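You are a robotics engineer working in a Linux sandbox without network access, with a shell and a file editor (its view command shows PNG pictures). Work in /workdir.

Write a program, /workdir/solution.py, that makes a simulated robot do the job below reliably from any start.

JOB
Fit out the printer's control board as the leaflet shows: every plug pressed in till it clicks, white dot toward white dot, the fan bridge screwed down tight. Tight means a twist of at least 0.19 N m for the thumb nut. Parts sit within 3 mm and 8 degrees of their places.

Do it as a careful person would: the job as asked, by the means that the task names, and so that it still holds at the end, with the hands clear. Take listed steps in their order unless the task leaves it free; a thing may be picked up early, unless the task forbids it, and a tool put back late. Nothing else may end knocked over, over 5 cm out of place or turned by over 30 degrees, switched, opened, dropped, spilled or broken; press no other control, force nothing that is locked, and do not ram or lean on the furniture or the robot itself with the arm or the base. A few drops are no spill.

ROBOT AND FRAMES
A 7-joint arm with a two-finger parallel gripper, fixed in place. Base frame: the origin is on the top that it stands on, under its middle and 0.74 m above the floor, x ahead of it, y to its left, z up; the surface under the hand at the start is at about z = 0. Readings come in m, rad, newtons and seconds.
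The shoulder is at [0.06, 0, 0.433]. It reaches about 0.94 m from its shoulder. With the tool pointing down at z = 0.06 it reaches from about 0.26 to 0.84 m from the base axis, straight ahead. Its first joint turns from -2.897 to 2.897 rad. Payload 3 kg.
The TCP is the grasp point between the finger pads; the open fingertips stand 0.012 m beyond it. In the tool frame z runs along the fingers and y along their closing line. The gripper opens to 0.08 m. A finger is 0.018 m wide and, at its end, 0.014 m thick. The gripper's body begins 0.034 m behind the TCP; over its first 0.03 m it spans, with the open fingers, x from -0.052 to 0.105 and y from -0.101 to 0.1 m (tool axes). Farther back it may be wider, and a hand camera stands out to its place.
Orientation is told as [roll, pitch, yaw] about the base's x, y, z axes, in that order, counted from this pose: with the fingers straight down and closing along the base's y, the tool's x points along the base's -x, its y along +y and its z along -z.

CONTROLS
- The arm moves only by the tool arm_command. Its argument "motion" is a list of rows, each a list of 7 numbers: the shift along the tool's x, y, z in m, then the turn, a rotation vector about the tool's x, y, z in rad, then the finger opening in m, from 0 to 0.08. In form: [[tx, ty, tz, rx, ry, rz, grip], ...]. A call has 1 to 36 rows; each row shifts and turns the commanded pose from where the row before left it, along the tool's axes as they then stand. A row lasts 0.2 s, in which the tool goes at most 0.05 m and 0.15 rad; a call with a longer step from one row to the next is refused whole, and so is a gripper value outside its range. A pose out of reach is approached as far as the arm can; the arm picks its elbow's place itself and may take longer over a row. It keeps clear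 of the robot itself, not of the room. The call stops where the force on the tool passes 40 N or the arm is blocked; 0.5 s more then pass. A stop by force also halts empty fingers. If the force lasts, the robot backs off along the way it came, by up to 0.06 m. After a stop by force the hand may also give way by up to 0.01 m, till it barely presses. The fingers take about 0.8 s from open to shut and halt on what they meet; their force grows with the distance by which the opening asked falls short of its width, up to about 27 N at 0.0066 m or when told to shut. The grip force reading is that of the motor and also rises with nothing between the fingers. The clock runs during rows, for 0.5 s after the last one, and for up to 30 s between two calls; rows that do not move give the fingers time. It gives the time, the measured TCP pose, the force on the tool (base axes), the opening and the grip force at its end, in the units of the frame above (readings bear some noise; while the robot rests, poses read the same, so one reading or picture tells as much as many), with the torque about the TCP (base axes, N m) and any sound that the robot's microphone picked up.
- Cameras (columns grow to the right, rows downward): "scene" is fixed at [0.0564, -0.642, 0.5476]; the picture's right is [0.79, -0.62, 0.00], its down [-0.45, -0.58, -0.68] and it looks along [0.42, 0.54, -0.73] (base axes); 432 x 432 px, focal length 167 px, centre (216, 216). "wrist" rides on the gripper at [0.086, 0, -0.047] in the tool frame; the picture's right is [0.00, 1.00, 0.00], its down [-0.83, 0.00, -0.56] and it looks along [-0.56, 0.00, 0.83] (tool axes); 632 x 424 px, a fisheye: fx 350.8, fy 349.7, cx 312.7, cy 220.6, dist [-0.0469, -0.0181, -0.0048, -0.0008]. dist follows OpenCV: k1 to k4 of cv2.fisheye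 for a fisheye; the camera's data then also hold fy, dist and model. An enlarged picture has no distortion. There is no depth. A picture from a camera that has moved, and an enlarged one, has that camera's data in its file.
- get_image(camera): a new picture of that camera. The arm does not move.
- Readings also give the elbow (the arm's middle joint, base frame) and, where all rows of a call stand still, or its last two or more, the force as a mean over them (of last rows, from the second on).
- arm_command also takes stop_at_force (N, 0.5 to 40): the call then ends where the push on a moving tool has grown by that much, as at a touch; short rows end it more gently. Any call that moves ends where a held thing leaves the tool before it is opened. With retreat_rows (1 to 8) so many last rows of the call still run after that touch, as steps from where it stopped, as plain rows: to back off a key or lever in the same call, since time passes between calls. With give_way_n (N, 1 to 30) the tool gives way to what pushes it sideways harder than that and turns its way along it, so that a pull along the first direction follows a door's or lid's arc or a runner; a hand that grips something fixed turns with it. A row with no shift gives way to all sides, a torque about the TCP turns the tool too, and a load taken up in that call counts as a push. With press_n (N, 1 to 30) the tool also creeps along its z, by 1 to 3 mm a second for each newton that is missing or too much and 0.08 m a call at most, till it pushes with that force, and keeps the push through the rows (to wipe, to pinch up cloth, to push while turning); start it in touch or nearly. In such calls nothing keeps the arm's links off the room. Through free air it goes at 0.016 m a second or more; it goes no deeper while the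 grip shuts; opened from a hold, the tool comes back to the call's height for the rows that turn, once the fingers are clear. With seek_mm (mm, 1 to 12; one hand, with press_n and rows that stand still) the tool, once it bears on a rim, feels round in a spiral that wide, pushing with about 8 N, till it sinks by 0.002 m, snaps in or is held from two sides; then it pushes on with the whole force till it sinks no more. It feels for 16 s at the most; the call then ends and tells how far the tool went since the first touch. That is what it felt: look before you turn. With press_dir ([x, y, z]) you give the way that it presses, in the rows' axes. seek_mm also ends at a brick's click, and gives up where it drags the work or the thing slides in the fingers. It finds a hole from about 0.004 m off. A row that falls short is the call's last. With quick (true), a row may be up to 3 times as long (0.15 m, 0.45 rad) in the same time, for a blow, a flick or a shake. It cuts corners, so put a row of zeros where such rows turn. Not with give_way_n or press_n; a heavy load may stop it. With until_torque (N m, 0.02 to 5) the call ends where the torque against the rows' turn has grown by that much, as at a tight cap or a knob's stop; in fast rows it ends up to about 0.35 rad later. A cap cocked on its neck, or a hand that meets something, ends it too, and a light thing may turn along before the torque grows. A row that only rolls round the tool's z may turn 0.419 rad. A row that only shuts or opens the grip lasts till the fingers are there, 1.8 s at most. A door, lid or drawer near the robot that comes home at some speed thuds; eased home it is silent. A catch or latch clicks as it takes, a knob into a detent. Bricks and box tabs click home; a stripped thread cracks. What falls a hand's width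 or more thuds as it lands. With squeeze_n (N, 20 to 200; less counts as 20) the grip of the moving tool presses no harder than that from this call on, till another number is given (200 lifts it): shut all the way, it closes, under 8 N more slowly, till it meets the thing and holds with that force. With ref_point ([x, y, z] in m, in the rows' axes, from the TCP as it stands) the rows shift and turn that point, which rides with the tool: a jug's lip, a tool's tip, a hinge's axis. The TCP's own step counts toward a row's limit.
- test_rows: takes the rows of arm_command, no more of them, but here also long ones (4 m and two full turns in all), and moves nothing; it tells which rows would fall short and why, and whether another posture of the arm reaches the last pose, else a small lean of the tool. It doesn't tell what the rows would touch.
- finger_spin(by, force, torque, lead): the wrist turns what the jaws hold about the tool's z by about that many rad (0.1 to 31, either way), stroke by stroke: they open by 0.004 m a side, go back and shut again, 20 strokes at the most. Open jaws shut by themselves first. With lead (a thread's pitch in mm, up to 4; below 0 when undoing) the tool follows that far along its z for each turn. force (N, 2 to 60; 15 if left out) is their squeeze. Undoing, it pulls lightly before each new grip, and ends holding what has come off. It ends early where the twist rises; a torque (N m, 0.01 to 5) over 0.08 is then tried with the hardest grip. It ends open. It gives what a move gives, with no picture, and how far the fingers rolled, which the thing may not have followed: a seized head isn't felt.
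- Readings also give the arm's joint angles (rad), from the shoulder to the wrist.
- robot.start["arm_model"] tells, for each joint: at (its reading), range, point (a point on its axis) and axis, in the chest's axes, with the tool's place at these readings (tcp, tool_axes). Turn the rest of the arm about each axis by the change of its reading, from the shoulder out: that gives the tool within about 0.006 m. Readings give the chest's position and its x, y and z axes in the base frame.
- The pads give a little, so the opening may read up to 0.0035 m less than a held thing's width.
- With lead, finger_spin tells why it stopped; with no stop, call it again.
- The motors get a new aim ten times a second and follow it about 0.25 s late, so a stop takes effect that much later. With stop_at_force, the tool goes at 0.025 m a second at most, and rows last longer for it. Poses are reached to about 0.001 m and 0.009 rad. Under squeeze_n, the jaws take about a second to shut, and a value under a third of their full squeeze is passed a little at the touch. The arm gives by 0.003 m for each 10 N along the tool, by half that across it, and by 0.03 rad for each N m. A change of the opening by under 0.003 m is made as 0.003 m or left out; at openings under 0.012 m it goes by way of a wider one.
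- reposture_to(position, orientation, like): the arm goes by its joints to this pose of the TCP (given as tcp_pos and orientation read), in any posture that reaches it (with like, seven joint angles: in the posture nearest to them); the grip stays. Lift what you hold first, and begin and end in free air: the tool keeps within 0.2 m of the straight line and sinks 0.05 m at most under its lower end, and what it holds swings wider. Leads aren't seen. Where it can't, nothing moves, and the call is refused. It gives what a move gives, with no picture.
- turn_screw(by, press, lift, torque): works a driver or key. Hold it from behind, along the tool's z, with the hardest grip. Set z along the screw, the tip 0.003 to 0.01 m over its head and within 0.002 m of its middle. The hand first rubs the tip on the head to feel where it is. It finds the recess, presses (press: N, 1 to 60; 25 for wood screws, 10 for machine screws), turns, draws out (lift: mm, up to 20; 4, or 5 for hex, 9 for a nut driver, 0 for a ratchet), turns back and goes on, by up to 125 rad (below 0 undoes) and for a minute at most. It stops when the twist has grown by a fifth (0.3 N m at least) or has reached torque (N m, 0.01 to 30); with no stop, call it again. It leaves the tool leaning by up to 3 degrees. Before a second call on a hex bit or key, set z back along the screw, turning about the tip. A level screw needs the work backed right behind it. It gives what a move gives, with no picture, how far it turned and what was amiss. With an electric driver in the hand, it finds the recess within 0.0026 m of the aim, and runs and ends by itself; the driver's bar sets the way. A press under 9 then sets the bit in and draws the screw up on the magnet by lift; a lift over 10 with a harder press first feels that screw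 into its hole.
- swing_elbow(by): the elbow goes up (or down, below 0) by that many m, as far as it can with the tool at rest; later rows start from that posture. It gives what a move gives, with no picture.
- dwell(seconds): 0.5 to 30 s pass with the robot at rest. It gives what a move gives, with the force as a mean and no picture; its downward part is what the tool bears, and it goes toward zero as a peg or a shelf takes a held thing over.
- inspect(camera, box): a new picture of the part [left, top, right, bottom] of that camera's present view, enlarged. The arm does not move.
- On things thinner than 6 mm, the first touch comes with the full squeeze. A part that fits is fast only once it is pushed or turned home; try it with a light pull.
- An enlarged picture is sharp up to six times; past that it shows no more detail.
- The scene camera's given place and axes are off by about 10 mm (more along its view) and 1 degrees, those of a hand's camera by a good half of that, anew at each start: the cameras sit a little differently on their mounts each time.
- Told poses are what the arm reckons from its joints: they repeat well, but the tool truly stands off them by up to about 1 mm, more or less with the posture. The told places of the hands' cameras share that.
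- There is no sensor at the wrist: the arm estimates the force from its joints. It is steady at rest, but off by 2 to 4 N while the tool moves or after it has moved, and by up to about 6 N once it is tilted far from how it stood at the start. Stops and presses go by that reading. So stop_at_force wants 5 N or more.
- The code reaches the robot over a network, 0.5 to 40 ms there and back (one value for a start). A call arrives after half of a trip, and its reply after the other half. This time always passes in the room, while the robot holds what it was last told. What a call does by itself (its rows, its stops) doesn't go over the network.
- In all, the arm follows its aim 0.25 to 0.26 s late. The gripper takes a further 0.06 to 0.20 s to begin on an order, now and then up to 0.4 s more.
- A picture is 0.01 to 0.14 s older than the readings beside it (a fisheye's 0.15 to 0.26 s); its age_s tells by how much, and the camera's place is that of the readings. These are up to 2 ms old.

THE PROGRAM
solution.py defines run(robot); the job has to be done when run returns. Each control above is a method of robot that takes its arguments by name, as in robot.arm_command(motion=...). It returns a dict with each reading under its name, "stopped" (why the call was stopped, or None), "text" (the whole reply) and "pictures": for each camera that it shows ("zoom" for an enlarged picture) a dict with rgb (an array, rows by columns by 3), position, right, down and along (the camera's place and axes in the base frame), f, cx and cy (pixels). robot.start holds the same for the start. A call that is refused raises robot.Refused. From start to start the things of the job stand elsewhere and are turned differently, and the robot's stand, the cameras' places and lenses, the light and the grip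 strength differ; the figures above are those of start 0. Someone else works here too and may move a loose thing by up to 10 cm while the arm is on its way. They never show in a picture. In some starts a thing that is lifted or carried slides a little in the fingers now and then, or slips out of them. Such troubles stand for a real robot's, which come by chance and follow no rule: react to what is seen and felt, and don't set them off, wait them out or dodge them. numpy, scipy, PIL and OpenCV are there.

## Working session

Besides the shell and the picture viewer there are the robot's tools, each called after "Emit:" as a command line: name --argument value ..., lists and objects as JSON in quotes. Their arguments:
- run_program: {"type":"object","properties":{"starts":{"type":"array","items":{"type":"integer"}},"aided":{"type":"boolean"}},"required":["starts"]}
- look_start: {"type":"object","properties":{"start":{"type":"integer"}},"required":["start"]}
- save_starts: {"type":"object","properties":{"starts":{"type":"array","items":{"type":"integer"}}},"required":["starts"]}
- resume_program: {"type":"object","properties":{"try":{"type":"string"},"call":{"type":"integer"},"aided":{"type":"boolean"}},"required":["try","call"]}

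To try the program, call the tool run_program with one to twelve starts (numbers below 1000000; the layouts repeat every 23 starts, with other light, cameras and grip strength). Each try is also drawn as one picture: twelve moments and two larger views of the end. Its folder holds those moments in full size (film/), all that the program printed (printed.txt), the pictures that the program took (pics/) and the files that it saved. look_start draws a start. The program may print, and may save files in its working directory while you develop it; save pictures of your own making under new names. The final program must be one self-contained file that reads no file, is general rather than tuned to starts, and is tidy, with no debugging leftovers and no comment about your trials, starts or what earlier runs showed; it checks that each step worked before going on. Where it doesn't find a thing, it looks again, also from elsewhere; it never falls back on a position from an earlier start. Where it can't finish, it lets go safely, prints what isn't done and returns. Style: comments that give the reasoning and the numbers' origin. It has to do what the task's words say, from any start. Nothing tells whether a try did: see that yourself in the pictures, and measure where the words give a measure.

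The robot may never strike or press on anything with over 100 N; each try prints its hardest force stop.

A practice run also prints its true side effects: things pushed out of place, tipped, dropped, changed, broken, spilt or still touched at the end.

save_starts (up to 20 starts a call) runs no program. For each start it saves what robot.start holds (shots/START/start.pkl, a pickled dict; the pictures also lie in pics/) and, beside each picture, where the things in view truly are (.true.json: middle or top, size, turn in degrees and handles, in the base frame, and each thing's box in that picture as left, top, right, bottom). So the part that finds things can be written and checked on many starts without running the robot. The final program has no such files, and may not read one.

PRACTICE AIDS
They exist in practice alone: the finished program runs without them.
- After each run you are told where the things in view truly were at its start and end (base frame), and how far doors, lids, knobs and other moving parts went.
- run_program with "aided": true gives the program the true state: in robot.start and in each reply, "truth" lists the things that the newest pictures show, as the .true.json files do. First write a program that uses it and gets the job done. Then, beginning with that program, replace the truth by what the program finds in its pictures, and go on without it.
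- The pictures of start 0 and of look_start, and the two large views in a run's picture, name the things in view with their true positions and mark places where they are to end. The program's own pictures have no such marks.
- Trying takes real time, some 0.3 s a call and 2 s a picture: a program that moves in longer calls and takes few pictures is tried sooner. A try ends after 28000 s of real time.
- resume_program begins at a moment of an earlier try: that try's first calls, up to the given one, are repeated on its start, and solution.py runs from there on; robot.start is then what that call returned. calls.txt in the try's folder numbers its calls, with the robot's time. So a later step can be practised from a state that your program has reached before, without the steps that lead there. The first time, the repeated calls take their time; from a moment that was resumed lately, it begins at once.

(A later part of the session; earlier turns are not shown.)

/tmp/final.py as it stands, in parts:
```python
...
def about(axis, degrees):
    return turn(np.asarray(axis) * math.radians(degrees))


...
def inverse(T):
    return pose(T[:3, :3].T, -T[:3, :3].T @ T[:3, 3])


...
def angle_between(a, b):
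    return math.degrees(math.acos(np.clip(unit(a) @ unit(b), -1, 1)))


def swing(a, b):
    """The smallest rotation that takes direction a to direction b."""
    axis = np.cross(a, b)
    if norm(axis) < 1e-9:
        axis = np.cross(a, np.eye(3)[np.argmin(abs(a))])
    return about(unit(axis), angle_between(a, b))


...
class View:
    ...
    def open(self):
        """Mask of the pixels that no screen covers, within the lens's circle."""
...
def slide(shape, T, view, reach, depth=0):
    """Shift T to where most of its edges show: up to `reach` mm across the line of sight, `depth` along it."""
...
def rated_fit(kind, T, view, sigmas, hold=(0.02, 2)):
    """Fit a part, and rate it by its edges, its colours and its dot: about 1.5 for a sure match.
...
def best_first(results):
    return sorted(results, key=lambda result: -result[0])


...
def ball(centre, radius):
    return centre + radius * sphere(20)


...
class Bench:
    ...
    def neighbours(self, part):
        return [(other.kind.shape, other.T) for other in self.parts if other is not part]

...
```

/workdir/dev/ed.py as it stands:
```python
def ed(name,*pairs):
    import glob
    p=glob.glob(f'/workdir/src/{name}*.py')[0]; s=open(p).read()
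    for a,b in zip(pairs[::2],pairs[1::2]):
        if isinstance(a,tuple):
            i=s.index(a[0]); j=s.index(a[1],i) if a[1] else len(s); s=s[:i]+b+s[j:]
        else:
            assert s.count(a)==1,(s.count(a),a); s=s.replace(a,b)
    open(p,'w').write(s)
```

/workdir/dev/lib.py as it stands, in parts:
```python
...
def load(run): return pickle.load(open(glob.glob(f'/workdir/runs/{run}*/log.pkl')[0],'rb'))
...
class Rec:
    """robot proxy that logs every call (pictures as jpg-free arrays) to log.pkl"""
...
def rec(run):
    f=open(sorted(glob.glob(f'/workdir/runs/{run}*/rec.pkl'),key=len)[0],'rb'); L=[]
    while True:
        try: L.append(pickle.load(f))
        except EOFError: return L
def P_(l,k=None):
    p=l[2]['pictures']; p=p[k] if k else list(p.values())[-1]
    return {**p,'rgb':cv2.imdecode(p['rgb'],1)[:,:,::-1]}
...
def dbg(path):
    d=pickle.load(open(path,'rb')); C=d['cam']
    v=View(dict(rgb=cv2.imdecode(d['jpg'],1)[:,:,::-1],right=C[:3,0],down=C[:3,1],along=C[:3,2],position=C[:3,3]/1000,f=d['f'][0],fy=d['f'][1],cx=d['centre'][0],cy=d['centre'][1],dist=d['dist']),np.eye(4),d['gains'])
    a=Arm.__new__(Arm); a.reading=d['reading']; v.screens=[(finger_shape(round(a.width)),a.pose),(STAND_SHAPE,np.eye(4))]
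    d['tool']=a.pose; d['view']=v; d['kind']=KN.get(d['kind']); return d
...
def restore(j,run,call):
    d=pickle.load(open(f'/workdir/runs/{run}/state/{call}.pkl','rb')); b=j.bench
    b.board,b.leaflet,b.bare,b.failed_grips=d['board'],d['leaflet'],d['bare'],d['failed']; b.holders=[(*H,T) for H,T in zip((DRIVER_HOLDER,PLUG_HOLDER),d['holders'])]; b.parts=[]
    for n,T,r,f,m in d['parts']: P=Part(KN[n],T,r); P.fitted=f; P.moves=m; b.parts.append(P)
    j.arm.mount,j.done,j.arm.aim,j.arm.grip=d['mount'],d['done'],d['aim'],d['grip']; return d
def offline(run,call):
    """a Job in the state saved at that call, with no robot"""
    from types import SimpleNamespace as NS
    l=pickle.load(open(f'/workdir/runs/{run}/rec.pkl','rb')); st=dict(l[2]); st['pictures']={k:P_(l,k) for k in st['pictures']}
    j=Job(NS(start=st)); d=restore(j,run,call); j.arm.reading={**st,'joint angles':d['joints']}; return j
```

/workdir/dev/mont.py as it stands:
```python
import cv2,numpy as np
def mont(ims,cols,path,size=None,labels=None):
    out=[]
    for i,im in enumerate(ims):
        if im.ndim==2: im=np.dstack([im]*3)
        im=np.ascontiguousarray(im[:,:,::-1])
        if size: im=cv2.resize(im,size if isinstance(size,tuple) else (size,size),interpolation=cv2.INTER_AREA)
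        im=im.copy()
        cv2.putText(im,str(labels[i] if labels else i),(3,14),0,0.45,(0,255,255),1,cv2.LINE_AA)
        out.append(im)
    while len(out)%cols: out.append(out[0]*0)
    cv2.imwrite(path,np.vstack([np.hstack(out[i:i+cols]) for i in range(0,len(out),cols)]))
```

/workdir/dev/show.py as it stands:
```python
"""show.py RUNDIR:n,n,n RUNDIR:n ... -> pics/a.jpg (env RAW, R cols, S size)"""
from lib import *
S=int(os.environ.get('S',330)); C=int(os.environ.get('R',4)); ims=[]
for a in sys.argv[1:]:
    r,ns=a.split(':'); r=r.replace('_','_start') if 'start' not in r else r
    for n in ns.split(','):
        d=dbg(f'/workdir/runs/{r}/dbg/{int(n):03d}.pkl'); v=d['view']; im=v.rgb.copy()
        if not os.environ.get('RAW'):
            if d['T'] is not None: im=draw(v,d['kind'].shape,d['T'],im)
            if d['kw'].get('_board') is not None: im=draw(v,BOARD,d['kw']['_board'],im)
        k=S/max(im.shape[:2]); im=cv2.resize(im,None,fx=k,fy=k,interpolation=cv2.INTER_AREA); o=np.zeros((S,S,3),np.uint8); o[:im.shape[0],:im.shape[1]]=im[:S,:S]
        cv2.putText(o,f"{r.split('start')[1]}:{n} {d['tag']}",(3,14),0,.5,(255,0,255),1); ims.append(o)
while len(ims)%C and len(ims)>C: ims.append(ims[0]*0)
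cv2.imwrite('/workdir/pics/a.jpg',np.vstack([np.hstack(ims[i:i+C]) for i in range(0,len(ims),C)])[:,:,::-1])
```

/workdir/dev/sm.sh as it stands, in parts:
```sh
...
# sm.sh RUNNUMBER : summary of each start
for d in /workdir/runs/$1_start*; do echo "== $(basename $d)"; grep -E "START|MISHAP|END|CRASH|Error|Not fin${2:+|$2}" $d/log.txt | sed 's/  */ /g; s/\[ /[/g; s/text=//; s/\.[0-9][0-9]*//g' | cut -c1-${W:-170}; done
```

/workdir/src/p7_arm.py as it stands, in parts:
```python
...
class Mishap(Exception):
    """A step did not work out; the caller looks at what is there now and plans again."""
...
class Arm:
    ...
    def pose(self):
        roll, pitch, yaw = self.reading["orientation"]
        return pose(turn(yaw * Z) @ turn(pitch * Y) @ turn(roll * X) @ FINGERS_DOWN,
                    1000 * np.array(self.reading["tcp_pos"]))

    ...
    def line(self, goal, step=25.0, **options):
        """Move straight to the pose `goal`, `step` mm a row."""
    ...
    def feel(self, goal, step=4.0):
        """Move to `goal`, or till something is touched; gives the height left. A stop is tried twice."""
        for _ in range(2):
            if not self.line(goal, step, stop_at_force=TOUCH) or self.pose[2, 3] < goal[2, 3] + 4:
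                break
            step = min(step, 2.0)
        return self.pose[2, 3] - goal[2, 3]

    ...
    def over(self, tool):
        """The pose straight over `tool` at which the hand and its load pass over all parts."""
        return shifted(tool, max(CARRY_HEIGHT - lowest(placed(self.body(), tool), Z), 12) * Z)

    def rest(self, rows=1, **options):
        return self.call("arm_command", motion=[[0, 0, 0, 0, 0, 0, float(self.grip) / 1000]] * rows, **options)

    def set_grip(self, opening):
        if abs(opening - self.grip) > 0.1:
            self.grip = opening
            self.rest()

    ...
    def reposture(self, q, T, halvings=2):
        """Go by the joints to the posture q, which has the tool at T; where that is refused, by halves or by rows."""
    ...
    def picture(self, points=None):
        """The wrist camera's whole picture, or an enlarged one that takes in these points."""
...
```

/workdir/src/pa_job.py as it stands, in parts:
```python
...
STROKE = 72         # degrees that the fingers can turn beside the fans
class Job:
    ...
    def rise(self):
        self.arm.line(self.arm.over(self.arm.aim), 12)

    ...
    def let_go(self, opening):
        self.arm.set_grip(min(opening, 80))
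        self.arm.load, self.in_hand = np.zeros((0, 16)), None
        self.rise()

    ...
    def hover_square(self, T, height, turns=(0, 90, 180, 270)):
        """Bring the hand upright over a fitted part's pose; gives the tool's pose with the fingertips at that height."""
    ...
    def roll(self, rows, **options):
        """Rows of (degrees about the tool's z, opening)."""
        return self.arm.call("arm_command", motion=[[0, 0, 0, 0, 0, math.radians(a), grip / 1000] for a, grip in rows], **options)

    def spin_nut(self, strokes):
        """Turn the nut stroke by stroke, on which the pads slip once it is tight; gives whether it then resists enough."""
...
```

```bash
cd /workdir; cd dev; python - <<'E'
from ed import ed
ed('pa',
"""            if stopped and arm.feel(start) > 2.5:
                raise Mishap("the fingers didn't get down to the thumb nut")
""","""            if stopped and arm.feel(start) > 2.5:
                return False
""",
"""        arm.aim = arm.pose
        arm.rest(squeeze_n=200)
        self.rise()
        return "torque grew" in (stopped or "")
""","""        arm.aim = arm.pose
        return "torque grew" in (stopped or "")
""",
("        part.T[2, 3] = self.bench.board[2, 3] + BRIDGE_SEAT + 4","            arm.set_grip(0)\n            top ="),
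"""        for _ in range(4):      # the thread takes; the nut's axis may lie beside the tool's
            arm.line(arm.aim @ self.in_hand @ pose(about(Z, -STROKE / 4)) @ inverse(self.in_hand))
        self.let_go(arm.width + 9)
        part.T = pose(board[:3, :3], (*part.T[:2, 3], board[2, 3] + NUT_SEAT))
        height = POST_TOP - NUT_SEAT
        for _ in range(6):
            tight = self.spin_nut(max(6, 3 + round(height * 360 / STROKE)))     # the pitch is 1 mm
            arm.rest(squeeze_n=200)
            self.rise()
""",
"""        arm, part = self.arm, self.part
        for _ in range(4):      # the thread""","""        arm, part, board = self.arm, self.part, self.bench.board
        for _ in range(4):      # the thread""")
ed('p4',"BRIDGE_SEAT = SEAT + SPACER.height\n","BRIDGE_SEAT = SEAT + SPACER.height\nNUT_SEAT = BRIDGE_SEAT + 4\n")
E
sed -n '/def spin_nut/,/# The whole/p' ../src/pa_job.py; cat lib.py; python show.py 035_44:744,752
```

```text
    def spin_nut(self, strokes):
        """Turn the nut stroke by stroke, on which the pads slip once it is tight; gives whether it then resists enough."""
        arm, free = self.arm, 33        # 4 mm clear of the nut on each side
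        arm.set_grip(free)
        start = self.hover_square(self.part.T, 6.5, (0, 180)) @ pose(about(Z, -STROKE / 2))
        arm.line(arm.over(start))
        stroke = [(0, 0)] + [(STROKE / 4, 0)] * 4 + [(0, free)] + [(-STROKE / 4, free)] * 4 + [(0, free)]
        # The last rows set the joints going the way of the test, as their friction shifts the reading.
        stopped = True
        for rows in [stroke * 3] * (strokes // 3) + [[(9, free)] * 2 + [(0, 0)] * 2]:
            if stopped and arm.feel(start) > 2.5:
                return False
            stopped = self.roll(rows, squeeze_n=NUT_SQUEEZE)
        stopped = self.roll([(4, 0)] * 4, until_torque=TIGHT)
        DEBUG("spin", stopped=stopped, off=step_between(start, arm.pose), heard=arm.heard, width=arm.width)
        arm.aim = arm.pose
        return "torque grew" in (stopped or "")

    def screw_down(self):
        """Screw the nut down till it is tight, and feel that it then sits on the bridge."""
        arm, part, board = self.arm, self.part, self.bench.board
        for _ in range(4):      # the thread takes; the nut's axis may lie beside the tool's
            arm.line(arm.aim @ self.in_hand @ pose(about(Z, -STROKE / 4)) @ inverse(self.in_hand))
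        self.let_go(arm.width + 9)
        part.T = pose(board[:3, :3], (*part.T[:2, 3], board[2, 3] + NUT_SEAT))
        height = POST_TOP - NUT_SEAT
        for _ in range(6):
            tight = self.spin_nut(max(6, 3 + round(height * 360 / STROKE)))     # the pitch is 1 mm
            arm.rest(squeeze_n=200)
            self.rise()
            arm.set_grip(0)
            top = self.hover_square(part.T, NUT.height)
            arm.feel(shifted(top, 8 * Z))
            height = arm.feel(shifted(top, -4 * Z), 1) - 4
            DEBUG("top", off=step_between(top, arm.pose)[:3], force=arm.force, heard=arm.heard)
            self.rise()
            if height < -3:
                raise Mishap("the thumb nut isn't on its post")
            if tight and height < 2:
                return
        self.loose_nuts += 1

    # The whole
import os
os.environ["OPENBLAS_NUM_THREADS"]="1"
import sys,glob,pickle,os,time,json
sys.path.insert(0,'/workdir/dev')
for _f in sorted(glob.glob('/workdir/src/p*.py')): exec(compile(open(_f).read(),_f,'exec'))
from mont import mont
np.set_printoptions(suppress=True,linewidth=200,precision=2)
def draw(view,shape,T,im=None,up=1,col=None):
    if im is None: im=cv2.resize(view.rgb,None,fx=up,fy=up,interpolation=cv2.INTER_CUBIC)
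    idx=shown_edges(shape,T,view)
    if len(idx):
        p,a,o,s=match_edges(shape,T,view,idx,0.12)
        for u,q in zip(view.project(p),s):
            cv2.circle(im,tuple(int(v) for v in ((u+.5)*up-.5)*16),14,col or ((255,255,0) if q>.4 else (255,0,0)),-1,cv2.LINE_AA,4)
    return im
def fit_dims(model,par,groups,free,sigmas,spacing=1.0,fixpose=False,verbose=True):
    """groups: list of [T,[views]]; fits poses and named dims"""
    from types import SimpleNamespace as NS
    par=dict(par); par0=dict(par)
    for sg in sigmas:
        sh=mk(model(NS(**par)),spacing); dP=[]
        for k in free:
            c=np.vstack([v for _,v in model(NS(**{**par,k:par[k]+.01}))]); d=(c-sh.corners)/.01
            dP.append(d[sh.ends[:,0]]*(1-sh.share)+d[sh.ends[:,1]]*sh.share)
        dP=np.array(dP); n=len(free); N=n+6*len(groups); H=np.eye(N)*.05; H[:n,:n]+=np.eye(n)*1; g=np.zeros(N); S=[]; E=[]
        for gi,(T,vs) in enumerate(groups):
            for v in vs:
                idx=shown_edges(sh,T,v)
                if not len(idx): continue
                p,a,o,s=match_edges(sh,T,v,idx,sg); S.append(s.mean()); E.append(np.sqrt((s*o*o).sum()/s.sum()))
                J=np.c_[np.einsum('kij,ij->ik',dP[:,idx],a@T[:3,:3]),a,np.cross(p-T[:3,3],a)]
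                ii=np.r_[0:n,n+6*gi:n+6*gi+6]; H[np.ix_(ii,ii)]+=J.T@(J*s[:,None]); g[ii]+=J.T@(s*o)
        d=np.linalg.solve(H,g)
        for i,k in enumerate(free): par[k]+=d[i]
        for gi,G in enumerate(groups): G[0]=nudged(G[0],d[n+6*gi:n+6*gi+6])
    if verbose:
        print('score',np.round(S,2),'rms',np.mean(E).round(3)); print(', '.join('%s=%.2f'%(k,par[k]) for k in par))
    return par,mk(model(NS(**par)),spacing)
M0=pose(turn(np.array([2.9,3.2,-6.0])/1000),[1.95,-2.8,4.7])   # mount of start 0
def tri(obs):
    A=np.zeros((3,3)); b=np.zeros(3)
    for v,u in obs:
        d=v.rays(u); P=np.eye(3)-np.outer(d,d); A+=P; b+=P@v.eye
    return np.linalg.solve(A,b)
def load(run): return pickle.load(open(glob.glob(f'/workdir/runs/{run}*/log.pkl')[0],'rb'))
def pic(path,mount=np.eye(4)):
    c=json.load(open(path[:-4]+'.json')); c['rgb']=cv2.imread(path)[:,:,::-1]; return View(c,mount)

def mk(s,spacing=1.0): return Shape([x for x in s if x[0][0]!='_'],spacing,[(x[0][1:],x[1]) for x in s if x[0][0]=='_'])
class Rec:
    """robot proxy that logs every call (pictures as jpg-free arrays) to log.pkl"""
    def __init__(s,robot): s.r=robot; s.start=robot.start; s.Refused=robot.Refused; s.f=open('rec.pkl','wb'); s.n=0; s.put('start',{},robot.start); s.t=0
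    def put(s,name,kw,r):
        s.truth=r.get("truth") or []
        r=dict(r); r['pictures']={k:{**p,'rgb':cv2.imencode('.jpg',np.ascontiguousarray(p['rgb'][:,:,::-1]),[cv2.IMWRITE_JPEG_QUALITY,96,cv2.IMWRITE_JPEG_SAMPLING_FACTOR,cv2.IMWRITE_JPEG_SAMPLING_FACTOR_444])[1]} for k,p in (r.get('pictures') or {}).items()}
        pickle.dump((name,kw,r),s.f); s.f.flush()
    def __getattr__(s,name):
        def f(**kw):
            t=time.time()
            try: r=getattr(s.r,name)(**kw)
            except s.Refused as e: print('REFUSED',name,kw,'from',_dbg['arm'].joints.tolist(),e,flush=True); raise
            s.t+=time.time()-t; s.n+=1; s.put(name,kw,r); return r
        return f
def rec(run):
    f=open(sorted(glob.glob(f'/workdir/runs/{run}*/rec.pkl'),key=len)[0],'rb'); L=[]
    while True:
        try: L.append(pickle.load(f))
        except EOFError: return L
def P_(l,k=None):
    p=l[2]['pictures']; p=p[k] if k else list(p.values())[-1]
    return {**p,'rgb':cv2.imdecode(p['rgb'],1)[:,:,::-1]}
_dbg={'n':0,'on':False,'robot':None}
def DEBUG(tag,view=None,kind=None,T=None,**kw):
    n=_dbg['n']=_dbg['n']+1; c=_dbg['robot'].n if _dbg['robot'] else 0
    f=lambda v: np.round(v,2) if not isinstance(v,str) and not (isinstance(v,list) and v and isinstance(v[0],str)) and v is not None else v
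    print(f'[{n} c{c}] {tag}',kind.name if kind else '',*(() if T is None else (apply(T,kind.shape.middle).round(1),'up',T[2,:3])),*[f'{k}={f(v)}' for k,v in kw.items() if k[0]!='_' and k not in('point','floor','kinds')],flush=True)
    if _dbg['on'] and tag in('DONE','MISHAP','START'):
        j=_dbg['job']; os.makedirs('state',exist_ok=True); b=j.bench
        pickle.dump(dict(board=b.board,leaflet=b.leaflet,holders=[h[2] for h in b.holders],bare=b.bare,parts=[(p.kind.name,p.T,p.rating,p.fitted,p.moves) for p in b.parts],mount=j.arm.mount,done=j.done,aim=j.arm.aim,grip=j.arm.grip,joints=j.arm.joints,failed=b.failed_grips),open(f'state/{c}.pkl','wb'))
    if _dbg['on'] and view is not None:
        os.makedirs('dbg',exist_ok=True)
        d=dict(tag=tag,kind=kind and kind.name,T=T,kw=kw,jpg=cv2.imencode('.jpg',np.ascontiguousarray(view.rgb[:,:,::-1]),[1,96,cv2.IMWRITE_JPEG_SAMPLING_FACTOR,cv2.IMWRITE_JPEG_SAMPLING_FACTOR_444])[1],cam=view.T,f=view.f,centre=view.centre,dist=view.dist,gains=view.gains,call=c,reading={k:v for k,v in _dbg['arm'].reading.items() if k not in('pictures','arm_model')})
        pickle.dump(d,open(f'dbg/{n:03d}.pkl','wb'))
def dbg(path):
    d=pickle.load(open(path,'rb')); C=d['cam']
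    v=View(dict(rgb=cv2.imdecode(d['jpg'],1)[:,:,::-1],right=C[:3,0],down=C[:3,1],along=C[:3,2],position=C[:3,3]/1000,f=d['f'][0],fy=d['f'][1],cx=d['centre'][0],cy=d['centre'][1],dist=d['dist']),np.eye(4),d['gains'])
    a=Arm.__new__(Arm); a.reading=d['reading']; v.screens=[(finger_shape(round(a.width)),a.pose),(STAND_SHAPE,np.eye(4))]
    d['tool']=a.pose; d['view']=v; d['kind']=KN.get(d['kind']); return d
KN={k.name:k for k in KINDS}
def audit(robot,j):
    """aided runs: where the parts truly are, in the true board's frame"""
    if 'truth' not in robot.start: return
    j.arm.set_grip(60); j.bench.look_at(j.bench.board[:3,3],300,straight_down(j.bench.board[:3,0])); seen={}
    DEBUG('final',j.bench.picture(apply(j.bench.board,rim(236,156,0,2))))
    for x in (-70,70):
        u=j.arm.sight().project(ball(apply(j.bench.board,(x,0,20)),75)); w=np.r_[np.maximum(u.min(0),0),np.minimum(u.max(0),j.arm.wide.size)]
        t=robot.inspect(camera='wrist',box=w.round().astype(int).tolist())['truth']; t=t['things'] if isinstance(t,dict) else t
        for x in t: seen[x['name'],tuple(x['centre'])]=x
    B=[x for x in seen.values() if 'board' in x['name']]; Bi=inverse(j.bench.board)
    print('AUDIT',' | '.join('%s %s %.0f'%(x['name'][:5],(apply(Bi,np.array(x['centre'])*1000)).round().astype(int).tolist(),(x.get('yaw',0)-heading(j.bench.board[:3,0])+180)%360-180) for x in sorted(seen.values(),key=lambda x:x['name'])))
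def restore(j,run,call):
    d=pickle.load(open(f'/workdir/runs/{run}/state/{call}.pkl','rb')); b=j.bench
    b.board,b.leaflet,b.bare,b.failed_grips=d['board'],d['leaflet'],d['bare'],d['failed']; b.holders=[(*H,T) for H,T in zip((DRIVER_HOLDER,PLUG_HOLDER),d['holders'])]; b.parts=[]
    for n,T,r,f,m in d['parts']: P=Part(KN[n],T,r); P.fitted=f; P.moves=m; b.parts.append(P)
    j.arm.mount,j.done,j.arm.aim,j.arm.grip=d['mount'],d['done'],d['aim'],d['grip']; return d
def offline(run,call):
    """a Job in the state saved at that call, with no robot"""
    from types import SimpleNamespace as NS
    l=pickle.load(open(f'/workdir/runs/{run}/rec.pkl','rb')); st=dict(l[2]); st['pictures']={k:P_(l,k) for k in st['pictures']}
    j=Job(NS(start=st)); d=restore(j,run,call); j.arm.reading={**st,'joint angles':d['joints']}; return jTraceback (most recent call last):
  File "/workdir/dev/show.py", line 7, in <module>
    d=dbg(f'/workdir/runs/{r}/dbg/{int(n):03d}.pkl'); v=d['view']; im=v.rgb.copy()
  File "/workdir/dev/lib.py", line 85, in dbg
    d=pickle.load(open(path,'rb')); C=d['cam']
                  ~~~~^^^^^^^^^^^
FileNotFoundError: [Errno 2] No such file or directory: '/workdir/runs/035_start44/dbg/744.pkl'
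```

```bash
cd /workdir; for s in 44 27 29 39 42 37; do echo == $s; grep -E "\] (spin|top) " runs/035_start$s/log.txt | sed 's/  */ /g; s/; the commanded pose is now the measured one//' | cut -c1-200; done
```

```text
== 44
[515 c892] spin stopped=stopped in row 2: the torque grew by the amount asked off=[ 0.34 -0.12 0.54 0. -0. -0.35] heard= width=23.7
[516 c898] top off=[ 0.14 0.38 -0.29] force=[-0.8 -1.5 -0.1] heard=
[537 c942] spin stopped=None off=[ 0.36 0.38 0.24 -0. -0. -0.59] heard= width=24.1
[538 c948] top off=[-0.24 0.08 -0.09] force=[-1.2 -0.3 0.5] heard=
[539 c957] spin stopped=None off=[ 0.36 0.48 0.24 -0. -0. -0.59] heard= width=24.1
[540 c963] top off=[ 0.66 0.08 -0.09] force=[0. 0. 0.9] heard=
[541 c974] spin stopped=None off=[ 0.46 0.58 -0.26 -0. -0. -0.58] heard= width=24.1
[542 c980] top off=[-0.34 -0.52 -0.09] force=[-0.9 -2.9 -0.1] heard=
[543 c998] spin stopped=stopped in row 3: the torque grew by the amount asked off=[ 0.26 0.08 -0.06 -0. -0. -0.48] heard= width=23.7
[544 c1004] top off=[-0.04 -0.22 -0.09] force=[ 0.1 -1.2 0.2] heard=
== 27
[437 c708] spin stopped=stopped in row 3: the torque grew by the amount asked off=[ 0.38 0. -0.51 0. -0. -0.41] heard= width=23.8
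[438 c714] top off=[ 0.28 0.2 -0.34] force=[ 0.6 -0.2 -1.3] heard=
[457 c759] spin stopped=None off=[-0.04 -0.2 -0.41 0. 0. -0.59] heard= width=24.1
[458 c765] top off=[-0.24 -0.4 -0.44] force=[0.4 1.1 1.3] heard=
[459 c774] spin stopped=stopped in row 4: the torque grew by the amount asked off=[-0.24 0. 0.19 -0. -0. -0.5 ] heard= width=23.8
[460 c780] top off=[ 0.06 -0.5 -0.54] force=[ 0.3 -0.1 -0.2] heard=
== 29
[518 c903] spin stopped=stopped in row 4: the torque grew by the amount asked off=[ 0.59 -0.4 0.45 -0. 0. -0.53] heard= width=24.0
[519 c910] top off=[ 0.59 -0.2 0.52] force=[ 1.8 1.2 -0.9] heard=
[540 c954] spin stopped=None off=[-0.21 -0.43 -0.25 0. -0. -0.59] heard= width=24.0
[541 c960] top off=[ 0.19 -0.43 -0.38] force=[1.2 1. 0.4] heard=
[542 c969] spin stopped=stopped in row 2: the torque grew by the amount asked off=[-0.21 -0.23 -0.15 0. -0. -0.35] heard= width=24.1
[543 c975] top off=[ 0.19 -0.43 -0.58] force=[1.3 1.1 0.2] heard=
== 39
[447 c738] spin stopped=stopped in row 4: the torque grew by the amount asked off=[-0.58 0.47 -0.06 0. 0. -0.5 ] heard= width=23.8
[448 c744] top off=[-0.08 -0.03 -0.19] force=[-0.6 -1.2 0.3] heard=
[472 c803] spin stopped=stopped in row 3: the torque grew by the amount asked off=[-0.36 0.18 -0.66 0. -0. -0.42] heard= width=23.8
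[473 c810] top off=[-0.06 0.08 0.01] force=[-0.1 0.6 -0.1] heard=
== 42
[443 c747] spin stopped=stopped in row 3: the torque grew by the amount asked off=[-0.09 0.1 -0.23 0. 0. -0.37] heard= width=24.2
[444 c753] top off=[ 0.41 -0.1 -0.26] force=[-1.3 -1.4 1.6] heard=
[461 c790] spin stopped=stopped in row 3: the torque grew by the amount asked off=[-0.29 0.04 -0.23 -0. -0. -0.48] heard= width=24.0
[462 c796] top off=[-0.19 0.74 -0.36] force=[ 0.7 -3.2 1.1] heard=
== 37
[448 c753] spin stopped=stopped in row 3: the torque grew by the amount asked off=[-0.55 0.22 0.1 -0. 0. -0.36] heard= width=23.9
[449 c759] top off=[ 0.15 0.02 -0.43] force=[-0.5 0.2 0.3] heard=
```

```bash
cd /workdir; cd dev; cat > t_nut.py <<'E'
from lib import *
for f in sorted(sum([glob.glob(f'/workdir/runs/{r}_*/rec.pkl') for r in sys.argv[1:]],[])):
    L=rec(f.split('/')[-2])
    for i,l in enumerate(L):
        if 'until_torque' in l[1]:
            a,b=L[i-1][2],l[2]
            print(f.split('/')[-2],i,'ff',a['finger_force'],b['finger_force'],'w',a['width'],b['width'],'tq',[L[k][2]['wrist_torque'][2] for k in (i-2,i-1,i,i+1)],(b['stopped'] or '')[:17])
E
python t_nut.py 034 035; python - <<'E'
from lib import *
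L=rec('035_start44')
print([t for t in L[-1][2]['truth'] if 'nut' in t['name']])
print(L[942][2]['text'])
E
```

```text
034_start38 877 ff 26.3 24.4 w 0.0241 0.0236 tq [0.02, -0.02, 0.06, -0.09] 
034_start38 892 ff 26.3 23.8 w 0.0241 0.0236 tq [0.11, 0.24, 0.11, 0.02] 
034_start38 909 ff 28.7 27.5 w 0.0241 0.024 tq [-0.04, -0.05, -0.01, 0.1] stopped in row 4:
034_start38 955 ff 25.2 26.8 w 0.024 0.0241 tq [0.03, 0.13, 0.08, 0.04] 
034_start38 970 ff 25.8 27.6 w 0.0236 0.024 tq [-0.06, -0.18, 0.0, 0.04] stopped in row 3:
034_start40 858 ff 26.0 25.7 w 0.024 0.024 tq [0.08, 0.12, 0.04, 0.14] stopped in row 2:
034_start40 905 ff 25.6 26.1 w 0.024 0.0235 tq [0.29, 0.39, 0.36, 0.32] 
034_start40 920 ff 25.9 26.1 w 0.024 0.0235 tq [0.36, 0.25, 0.28, 0.25] 
034_start40 937 ff 26.1 26.4 w 0.024 0.0238 tq [0.31, 0.24, 0.23, 0.24] 
034_start40 961 ff 25.9 25.5 w 0.024 0.024 tq [0.27, 0.2, 0.28, 0.34] stopped in row 4:
034_start41 736 ff 32.9 33.4 w 0.0238 0.024 tq [0.01, 0.0, -0.06, -0.06] stopped in row 3:
034_start41 792 ff 33.4 32.9 w 0.0238 0.0235 tq [0.0, 0.03, -0.05, -0.09] 
034_start41 807 ff 32.8 32.9 w 0.0238 0.0238 tq [-0.05, -0.1, -0.07, -0.03] stopped in row 3:
034_start42 891 ff 26.6 26.4 w 0.0238 0.024 tq [-0.09, -0.18, -0.23, -0.06] stopped in row 3:
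034_start42 937 ff 25.9 26.2 w 0.024 0.024 tq [-0.05, -0.04, -0.1, -0.19] stopped in row 3:
034_start43 878 ff 31.5 31.1 w 0.0237 0.0238 tq [0.09, 0.26, 0.21, 0.23] stopped in row 4:
034_start43 967 ff 30.6 31.1 w 0.0237 0.0238 tq [0.23, 0.12, 0.26, 0.29] stopped in row 3:
034_start44 830 ff 26.9 27.7 w 0.0241 0.0241 tq [0.02, -0.05, -0.11, -0.12] stopped in row 3:
034_start44 878 ff 27.0 25.9 w 0.0241 0.0241 tq [-0.03, -0.23, -0.12, 0.07] stopped in row 3:
034_start45 735 ff 29.1 28.5 w 0.0237 0.0241 tq [-0.04, -0.11, -0.15, -0.06] stopped in row 3:
034_start45 787 ff 29.3 29.1 w 0.0241 0.0237 tq [-0.01, -0.25, 0.14, -0.07] 
034_start45 803 ff 28.5 29.0 w 0.0241 0.0237 tq [-0.16, 0.02, -0.06, -0.04] stopped in row 4:
034_start69 844 ff 27.0 28.5 w 0.0235 0.0238 tq [0.16, 0.16, 0.16, 0.27] stopped in row 3:
034_start69 893 ff 28.4 29.5 w 0.0238 0.0241 tq [0.31, 0.08, 0.3, 0.18] 
034_start69 908 ff 27.3 28.9 w 0.0238 0.0238 tq [0.29, 0.2, 0.14, 0.29] stopped in row 3:
035_start27 708 ff 33.0 32.9 w 0.0234 0.0238 tq [-0.05, -0.26, -0.32, -0.24] stopped in row 3:
035_start27 759 ff 32.4 33.2 w 0.0234 0.0241 tq [-0.29, -0.27, 0.01, -0.27] 
035_start27 774 ff 33.3 33.4 w 0.0234 0.0238 tq [0.0, -0.32, -0.3, -0.26] stopped in row 4:
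035_start29 903 ff 25.3 25.4 w 0.0239 0.024 tq [-0.02, -0.07, 0.0, 0.09] stopped in row 4:
035_start29 954 ff 25.2 24.5 w 0.0241 0.024 tq [0.05, -0.01, 0.11, 0.08] 
035_start29 969 ff 24.9 25.3 w 0.024 0.0241 tq [0.02, 0.12, 0.11, 0.14] stopped in row 2:
035_start37 753 ff 27.9 28.1 w 0.0239 0.0239 tq [-0.11, -0.25, -0.15, -0.13] stopped in row 3:
035_start39 738 ff 26.3 25.6 w 0.0241 0.0238 tq [-0.01, 0.06, 0.03, 0.12] stopped in row 4:
035_start39 803 ff 26.2 27.9 w 0.0238 0.0238 tq [0.06, 0.05, -0.04, 0.08] stopped in row 3:
035_start42 747 ff 26.3 26.1 w 0.024 0.0242 tq [-0.06, -0.04, -0.05, -0.19] stopped in row 3:
035_start42 790 ff 26.6 25.7 w 0.0242 0.024 tq [-0.11, -0.09, 0.08, 0.0] stopped in row 3:
035_start44 892 ff 27.7 28.1 w 0.0237 0.0237 tq [-0.07, -0.2, -0.09, 0.0] stopped in row 2:
035_start44 942 ff 26.5 28.1 w 0.0237 0.0241 tq [0.16, 0.21, 0.08, -0.03] 
035_start44 957 ff 26.8 28.0 w 0.0237 0.0241 tq [0.03, 0.15, 0.23, 0.03] 
035_start44 974 ff 27.2 27.7 w 0.0237 0.0241 tq [0.08, 0.04, 0.3, 0.09] 
035_start44 998 ff 28.0 27.6 w 0.0237 0.0237 tq [0.0, -0.13, -0.14, 0.06] stopped in row 3:
[]
t: 1506.5
tcp_pos: [0.2852, -0.5454, 0.0682]
orientation: [0.0, 0.0, 1.613]
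contact_force: [-1.3, -1.5, -0.3]
wrist_torque: [0.02, -0.21, 0.08]
width: 0.0241
finger_force: 28.1
joint angles: [-1.271, 0.784, 0.08, 1.972, -0.147, 0.391, -2.693]
elbow: [0.1491, -0.2669, 0.599]
joints allow a turn about the tool's z of: [5.585, -1.396]
chest position: [0.0002, -0.0002, 0.433]
chest axes: [[1.0, 0.0, 0.0], [0.0, 1.0, 0.0], [0.0, 0.0, 1.0]]
```

```bash
cd /workdir/dev; python show.py 035_44:420,422
```

```text
(no output)
```

View /workdir/pics/a.jpg

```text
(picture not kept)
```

```bash
cd /workdir/dev; cat > t_plug.py <<'E'
from lib import *
import re
rows=[]
for f in sorted(sum([glob.glob(f'/workdir/runs/{r}_*/log.txt') for r in sys.argv[1:]],[])):
    run=f.split('/')[-2]; states=sorted(int(os.path.basename(p)[:-4]) for p in glob.glob(f'/workdir/runs/{run}/state/*.pkl'))
    for l in open(f):
        m=re.match(r'\[(\d+) c(\d+)\] plugged',l)
        if not m or 'true=[]' in l: continue
        d=dbg(f'/workdir/runs/{run}/dbg/{int(m[1]):03d}.pkl'); kind,view=d['kind'],d['view']
        if kind.lean: continue
        nxt=[s for s in states if s>=int(m[2])]
        j=offline(run,nxt[0]); ps=[p for p in j.bench.parts if p.kind is kind and p.fitted]
        if not ps: continue
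        part=ps[0]; view.screens+=[(BOARD,j.bench.board)]+j.bench.neighbours(part); out=[]
        for As,reach,hold in (((-5,0,5),4,(.3,20)),((-8,-4,0,4,8),1.5,(.3,20)),((-8,-4,0,4,8),1.5,(2,20))):
            gs=[slide(kind.shape,part.T@pose(about(Y,a),Z),view,reach) for a in As]
            r,T=best_first(rated_fit(kind,g,view,COARSE[3*(reach<2):]+FINE,hold) for g in gs)[0]
            out+=[r,angle_between(T[:3,2],Z)-d['kw']['true'][0]]
        rows.append(out)
        if max(abs(np.array(out[1::2])))>2: print(run,m[1],kind.name,d['kw']['true'],np.array(out))
rows=np.array(rows); print(len(rows),rows.mean(0),rows.std(0),abs(rows).max(0))
E
python t_plug.py 033 034 035
python - <<'E'
from lib import *
for f in sorted(glob.glob('/workdir/runs/0[23]*/rec.pkl')):
    run=f.split('/')[-2]
    try: L=rec(run)
    except Exception: continue
    n=sum(1 for l in L if l[0]=='arm_command' and len(l[1]['motion'])>20 and max(abs(r[5]) for r in l[1]['motion'])>.25 and 'squeeze_n' not in l[1])
    h={str(l[2].get('heard')) for l in L}
    if n or any('crack' in x for x in h): print(run,n,max(l[2].get('finger_force',0) for l in L),h)
E
```

```text
033_start14 375 wireless module [1] [ 1.5  -0.73  1.5   3.88  1.47 -0.64]
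033_start26 341 wireless module [1] [ 1.24 -0.63  1.28  3.57  1.22  3.74]
033_start26 359 firmware stick [2] [1.75 2.33 1.75 2.14 1.72 2.24]
033_start26 361 firmware stick [0] [1.64 2.08 1.64 1.98 1.56 0.32]
033_start35 355 wireless module [2] [ 1.29 -0.67  1.29  2.63  1.28  4.54]
033_start36 338 wireless module [2] [ 1.36  2.27  1.36  3.96  1.34 -1.72]
033_start36 340 wireless module [3] [ 1.44 -1.15  1.44 -1.2   1.36 -2.18]
034_start40 418 firmware stick [0] [1.58 2.23 1.59 2.13 1.52 0.31]
034_start41 370 firmware stick [3] [1.61 2.07 1.61 1.98 1.51 1.47]
034_start41 372 firmware stick [0] [1.55 2.28 1.54 2.67 1.42 3.25]
034_start42 334 wireless module [6] [ 1.42 -4.94  1.43 -5.44  1.4   0.26]
034_start44 316 red fuse [12] [ 1.4  -4.77  1.59 -0.98  1.34 -4.18]
034_start44 396 wireless module [1] [1.36 0.32 1.35 5.13 1.24 5.8 ]
034_start44 414 firmware stick [3] [1.6  2.27 1.6  2.06 1.53 0.3 ]
034_start44 416 firmware stick [0] [1.59 2.29 1.6  2.2  1.55 0.39]
034_start45 349 wireless module [5] [ 1.31 -4.24  1.44  2.04  1.37 -0.81]
034_start69 404 wireless module [2] [ 1.37 -1.47  1.44  0.08  1.34  3.09]
035_start27 350 wireless module [2] [ 1.32 -0.29  1.32  5.93  1.3  -1.67]
035_start27 368 firmware stick [1] [ 1.56  1.83  1.56  2.42  1.51 -0.89]
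035_start29 431 wireless module [3] [ 1.39 -2.45  1.4  -0.15  1.34  2.24]
035_start29 449 firmware stick [0] [1.68 2.53 1.7  2.31 1.53 2.25]
035_start37 355 wireless module [3] [1.44 0.39 1.25 1.29 1.17 2.57]
035_start37 357 wireless module [2] [1.43 0.14 1.5  4.51 1.42 5.01]
035_start42 370 firmware stick [1] [1.63 2.7  1.63 2.6  1.59 2.98]
035_start44 422 wireless module [6] [ 1.41 -5.57  1.43 -5.71  1.34  0.46]
122 [1.59 0.02 1.6  0.46 1.55 0.26] [0.12 1.31 0.12 1.48 0.13 1.35] [1.75 5.57 1.75 5.93 1.73 5.8 ]
```

```bash
cd /workdir/dev; python - <<'E'
from ed import ed
ed('pa',
"""        for _ in range(3):
            arm.set_grip(opening)
""","""        trusted = kind is not RADIO     # its lean hardly shows, so it is righted once after its click in any case
        for _ in range(3):
            arm.set_grip(opening)
""",
"(arm.clicked and angle_between(axis, Z) < 4):","(arm.clicked and trusted and angle_between(axis, Z) < 4):",
"""            R = swing(Z, axis)
""","""            R, trusted = swing(Z, axis), trusted or arm.clicked
""")
E
ls ../runs/035_start39/state | sort -n | tail -3; tail -12 ../runs/035_start39/calls.txt | cut -c1-120
cat > ../solution.py <<'E'
import sys,time,traceback; sys.path.insert(0,'/workdir/dev')
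import lib
from lib import *
def run(robot):
    l=pickle.load(open('/workdir/runs/035_start39/rec.pkl','rb')); robot=Rec(robot); robot.start={**robot.start,'pictures':{k:P_(l,k) for k in l[2]['pictures']}}
    j=Job(robot); restore(j,'035_start39',811); arm=j.arm; j.part=[p for p in j.bench.parts if p.kind is NUT][-1]
    out=open('log.txt','w')
    def yaw():
        v=arm.picture(ball(j.part.middle,30)); return [(t['yaw'],t['centre'][2]) for t in robot.truth if 'nut' in t['name'] and norm(np.array(t['centre'])*1000-j.part.middle)<20]
    free=33; arm.set_grip(free)
    start=j.hover_square(j.part.T,6.5,(0,180))@pose(about(Z,-STROKE/2)); arm.line(arm.over(start)); arm.feel(start)
    stroke=[(0,0)]+[(STROKE/4,0)]*4+[(0,free)]+[(-STROKE/4,free)]*4+[(0,free)]
    print(yaw(),file=out)
    for sq in (None,23,30,36,42,200):
        if sq: j.roll(stroke*2,squeeze_n=sq)
        res=[]
        for th in ((.04,.06,.08,.1,.14) if sq is None else (.18,.22,.26,.30,.35,.4,.46,.54,.62)):
            n=0
            for k in range(3):
                g=free if sq is None else 0
                j.roll([(9,free)]*2+[(0,free)]*2+[(0,g)]*2); ff=arm.reading['finger_force']
                n+=bool(j.roll([(4,g)]*8,until_torque=th))
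                arm.aim=arm.pose; arm.rest(); arm.reposture(arm.joints,arm.pose); arm.line(start)
            res.append((th,n))
            if n==0: break
        print(sq,ff,res,yaw(),arm.heard,file=out,flush=True)
    j.rise()
E
```

```text
700.pkl
745.pkl
811.pkl
807 1357.5 s reposture_to
808 1358.2 s arm_command
809 1361.0 s arm_command
810 1362.3 s arm_command
811 1363.1 s arm_command
812 1363.8 s arm_command
813 1365.0 s reposture_to
814 1366.4 s arm_command
815 1368.9 s reposture_to
816 1369.0 s inspect
817 1369.0 s inspect
818 1369.0 s inspect
```

```bash
cd /workdir; sed -i 's/ arm.reposture(arm.joints,arm.pose);//' solution.py; grep -n "arm.rest" solution.py
```

```text
23:                arm.aim=arm.pose; arm.rest(); arm.line(start)
```

Emit:
resume_program --try "035_start39" --call 811 --aided true

```text
start 39: the program ran to its end; ended at 2187 s after 497 calls; force stops 0; side effects: none; picture: runs/036_start39/film.png
truly, at the start (base frame, m): fan bridge middle [0.426, 0.192, 0.007], turned -132.0 degrees; white spacer middle [0.52, 0.344, 0.017], turned -34.0 degrees; white spacer middle [0.302, 0.021, 0.017], turned 132.0 degrees; blue motor driver middle [0.431, 0.397, 0.008], turned 128.0 degrees; blue motor driver middle [0.661, 0.282, 0.014], turned 121.0 degrees; blue motor driver middle [0.556, 0.281, 0.012], turned -152.0 degrees; blue motor driver middle [0.617, 0.216, 0.01], turned -144.0 degrees; gold motor driver middle [0.373, 0.269, 0.008], turned 154.0 degrees; green terminal plug middle [0.263, 0.134, 0.008], turned 39.0 degrees; green terminal plug middle [0.4, -0.06, 0.014], turned 79.0 degrees; red fuse middle [0.251, 0.062, 0.003], turned 173.0 degrees; yellow fuse middle [0.332, -0.149, 0.009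], turned -62.0 degrees; orange relay middle [0.341, 0.303, 0.009], turned -73.0 degrees; thumb nut middle [0.725, 0.038, 0.007], turned -124.0 degrees; driver holder middle [0.654, 0.326, 0.006], turned -135.0 degrees
truly, at the end (base frame, m): fan bridge middle [0.52, 0.046, 0.052], turned -135.0 degrees; white spacer middle [0.452, -0.022, 0.028], turned -124.0 degrees; blue motor driver middle [0.497, 0.023, 0.023], turned -135.0 degrees; gold motor driver middle [0.474, 0.001, 0.023], turned -136.0 degrees; green terminal plug middle [0.513, 0.146, 0.022], turned -135.0 degrees; green terminal plug middle [0.495, 0.127, 0.022], turned -136.0 degrees; green terminal plug middle [0.532, 0.164, 0.022], turned -136.0 degrees; red fuse middle [0.475, 0.108, 0.021], turned 45.0 degrees; yellow fuse middle [0.46, 0.092, 0.021], turned -136.0 degrees; orange relay middle [0.44, 0.072, 0.023], turned -135.0 degrees; wireless module middle [0.419, 0.051, 0.031], turned -135.0 degrees; teal firmware stick middle [0.4, 0.033, 0.032], turned 45.0 degrees; thumb nut middle [0.452, -0.022, 0.056], turned 69.0 degrees; plug holder middle [0.335, -0.125, 0.006], turned -135.0 degrees; leaflet middle [0.605, -0.207, 0.133], turned -143.0 degrees; driver holder middle [0.654, 0.326, 0.006], turned -135.0 degrees
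```

```bash
cd /workdir; cat runs/036_start39/log.txt
```

```text
[(91.0, 0.056)]
None 0.0 [(0.04, 2), (0.06, 1), (0.08, 2), (0.1, 0)] [(91.0, 0.056)] 
23 22.5 [(0.18, 2), (0.22, 3), (0.26, 3), (0.3, 1), (0.35, 1), (0.4, 0)] [(89.0, 0.056)] 
30 26.9 [(0.18, 3), (0.22, 3), (0.26, 3), (0.3, 1), (0.35, 0)] [(87.0, 0.056)] 
36 35.6 [(0.18, 3), (0.22, 3), (0.26, 3), (0.3, 3), (0.35, 2), (0.4, 3), (0.46, 2), (0.54, 0)] [(80.0, 0.056)] 
42 44.9 [(0.18, 3), (0.22, 3), (0.26, 3), (0.3, 3), (0.35, 3), (0.4, 3), (0.46, 1), (0.54, 0)] [(73.0, 0.056)] 
200 45.1 [(0.18, 3), (0.22, 3), (0.26, 3), (0.3, 3), (0.35, 3), (0.4, 2), (0.46, 2), (0.54, 1), (0.62, 0)] [(69.0, 0.056)] 
```

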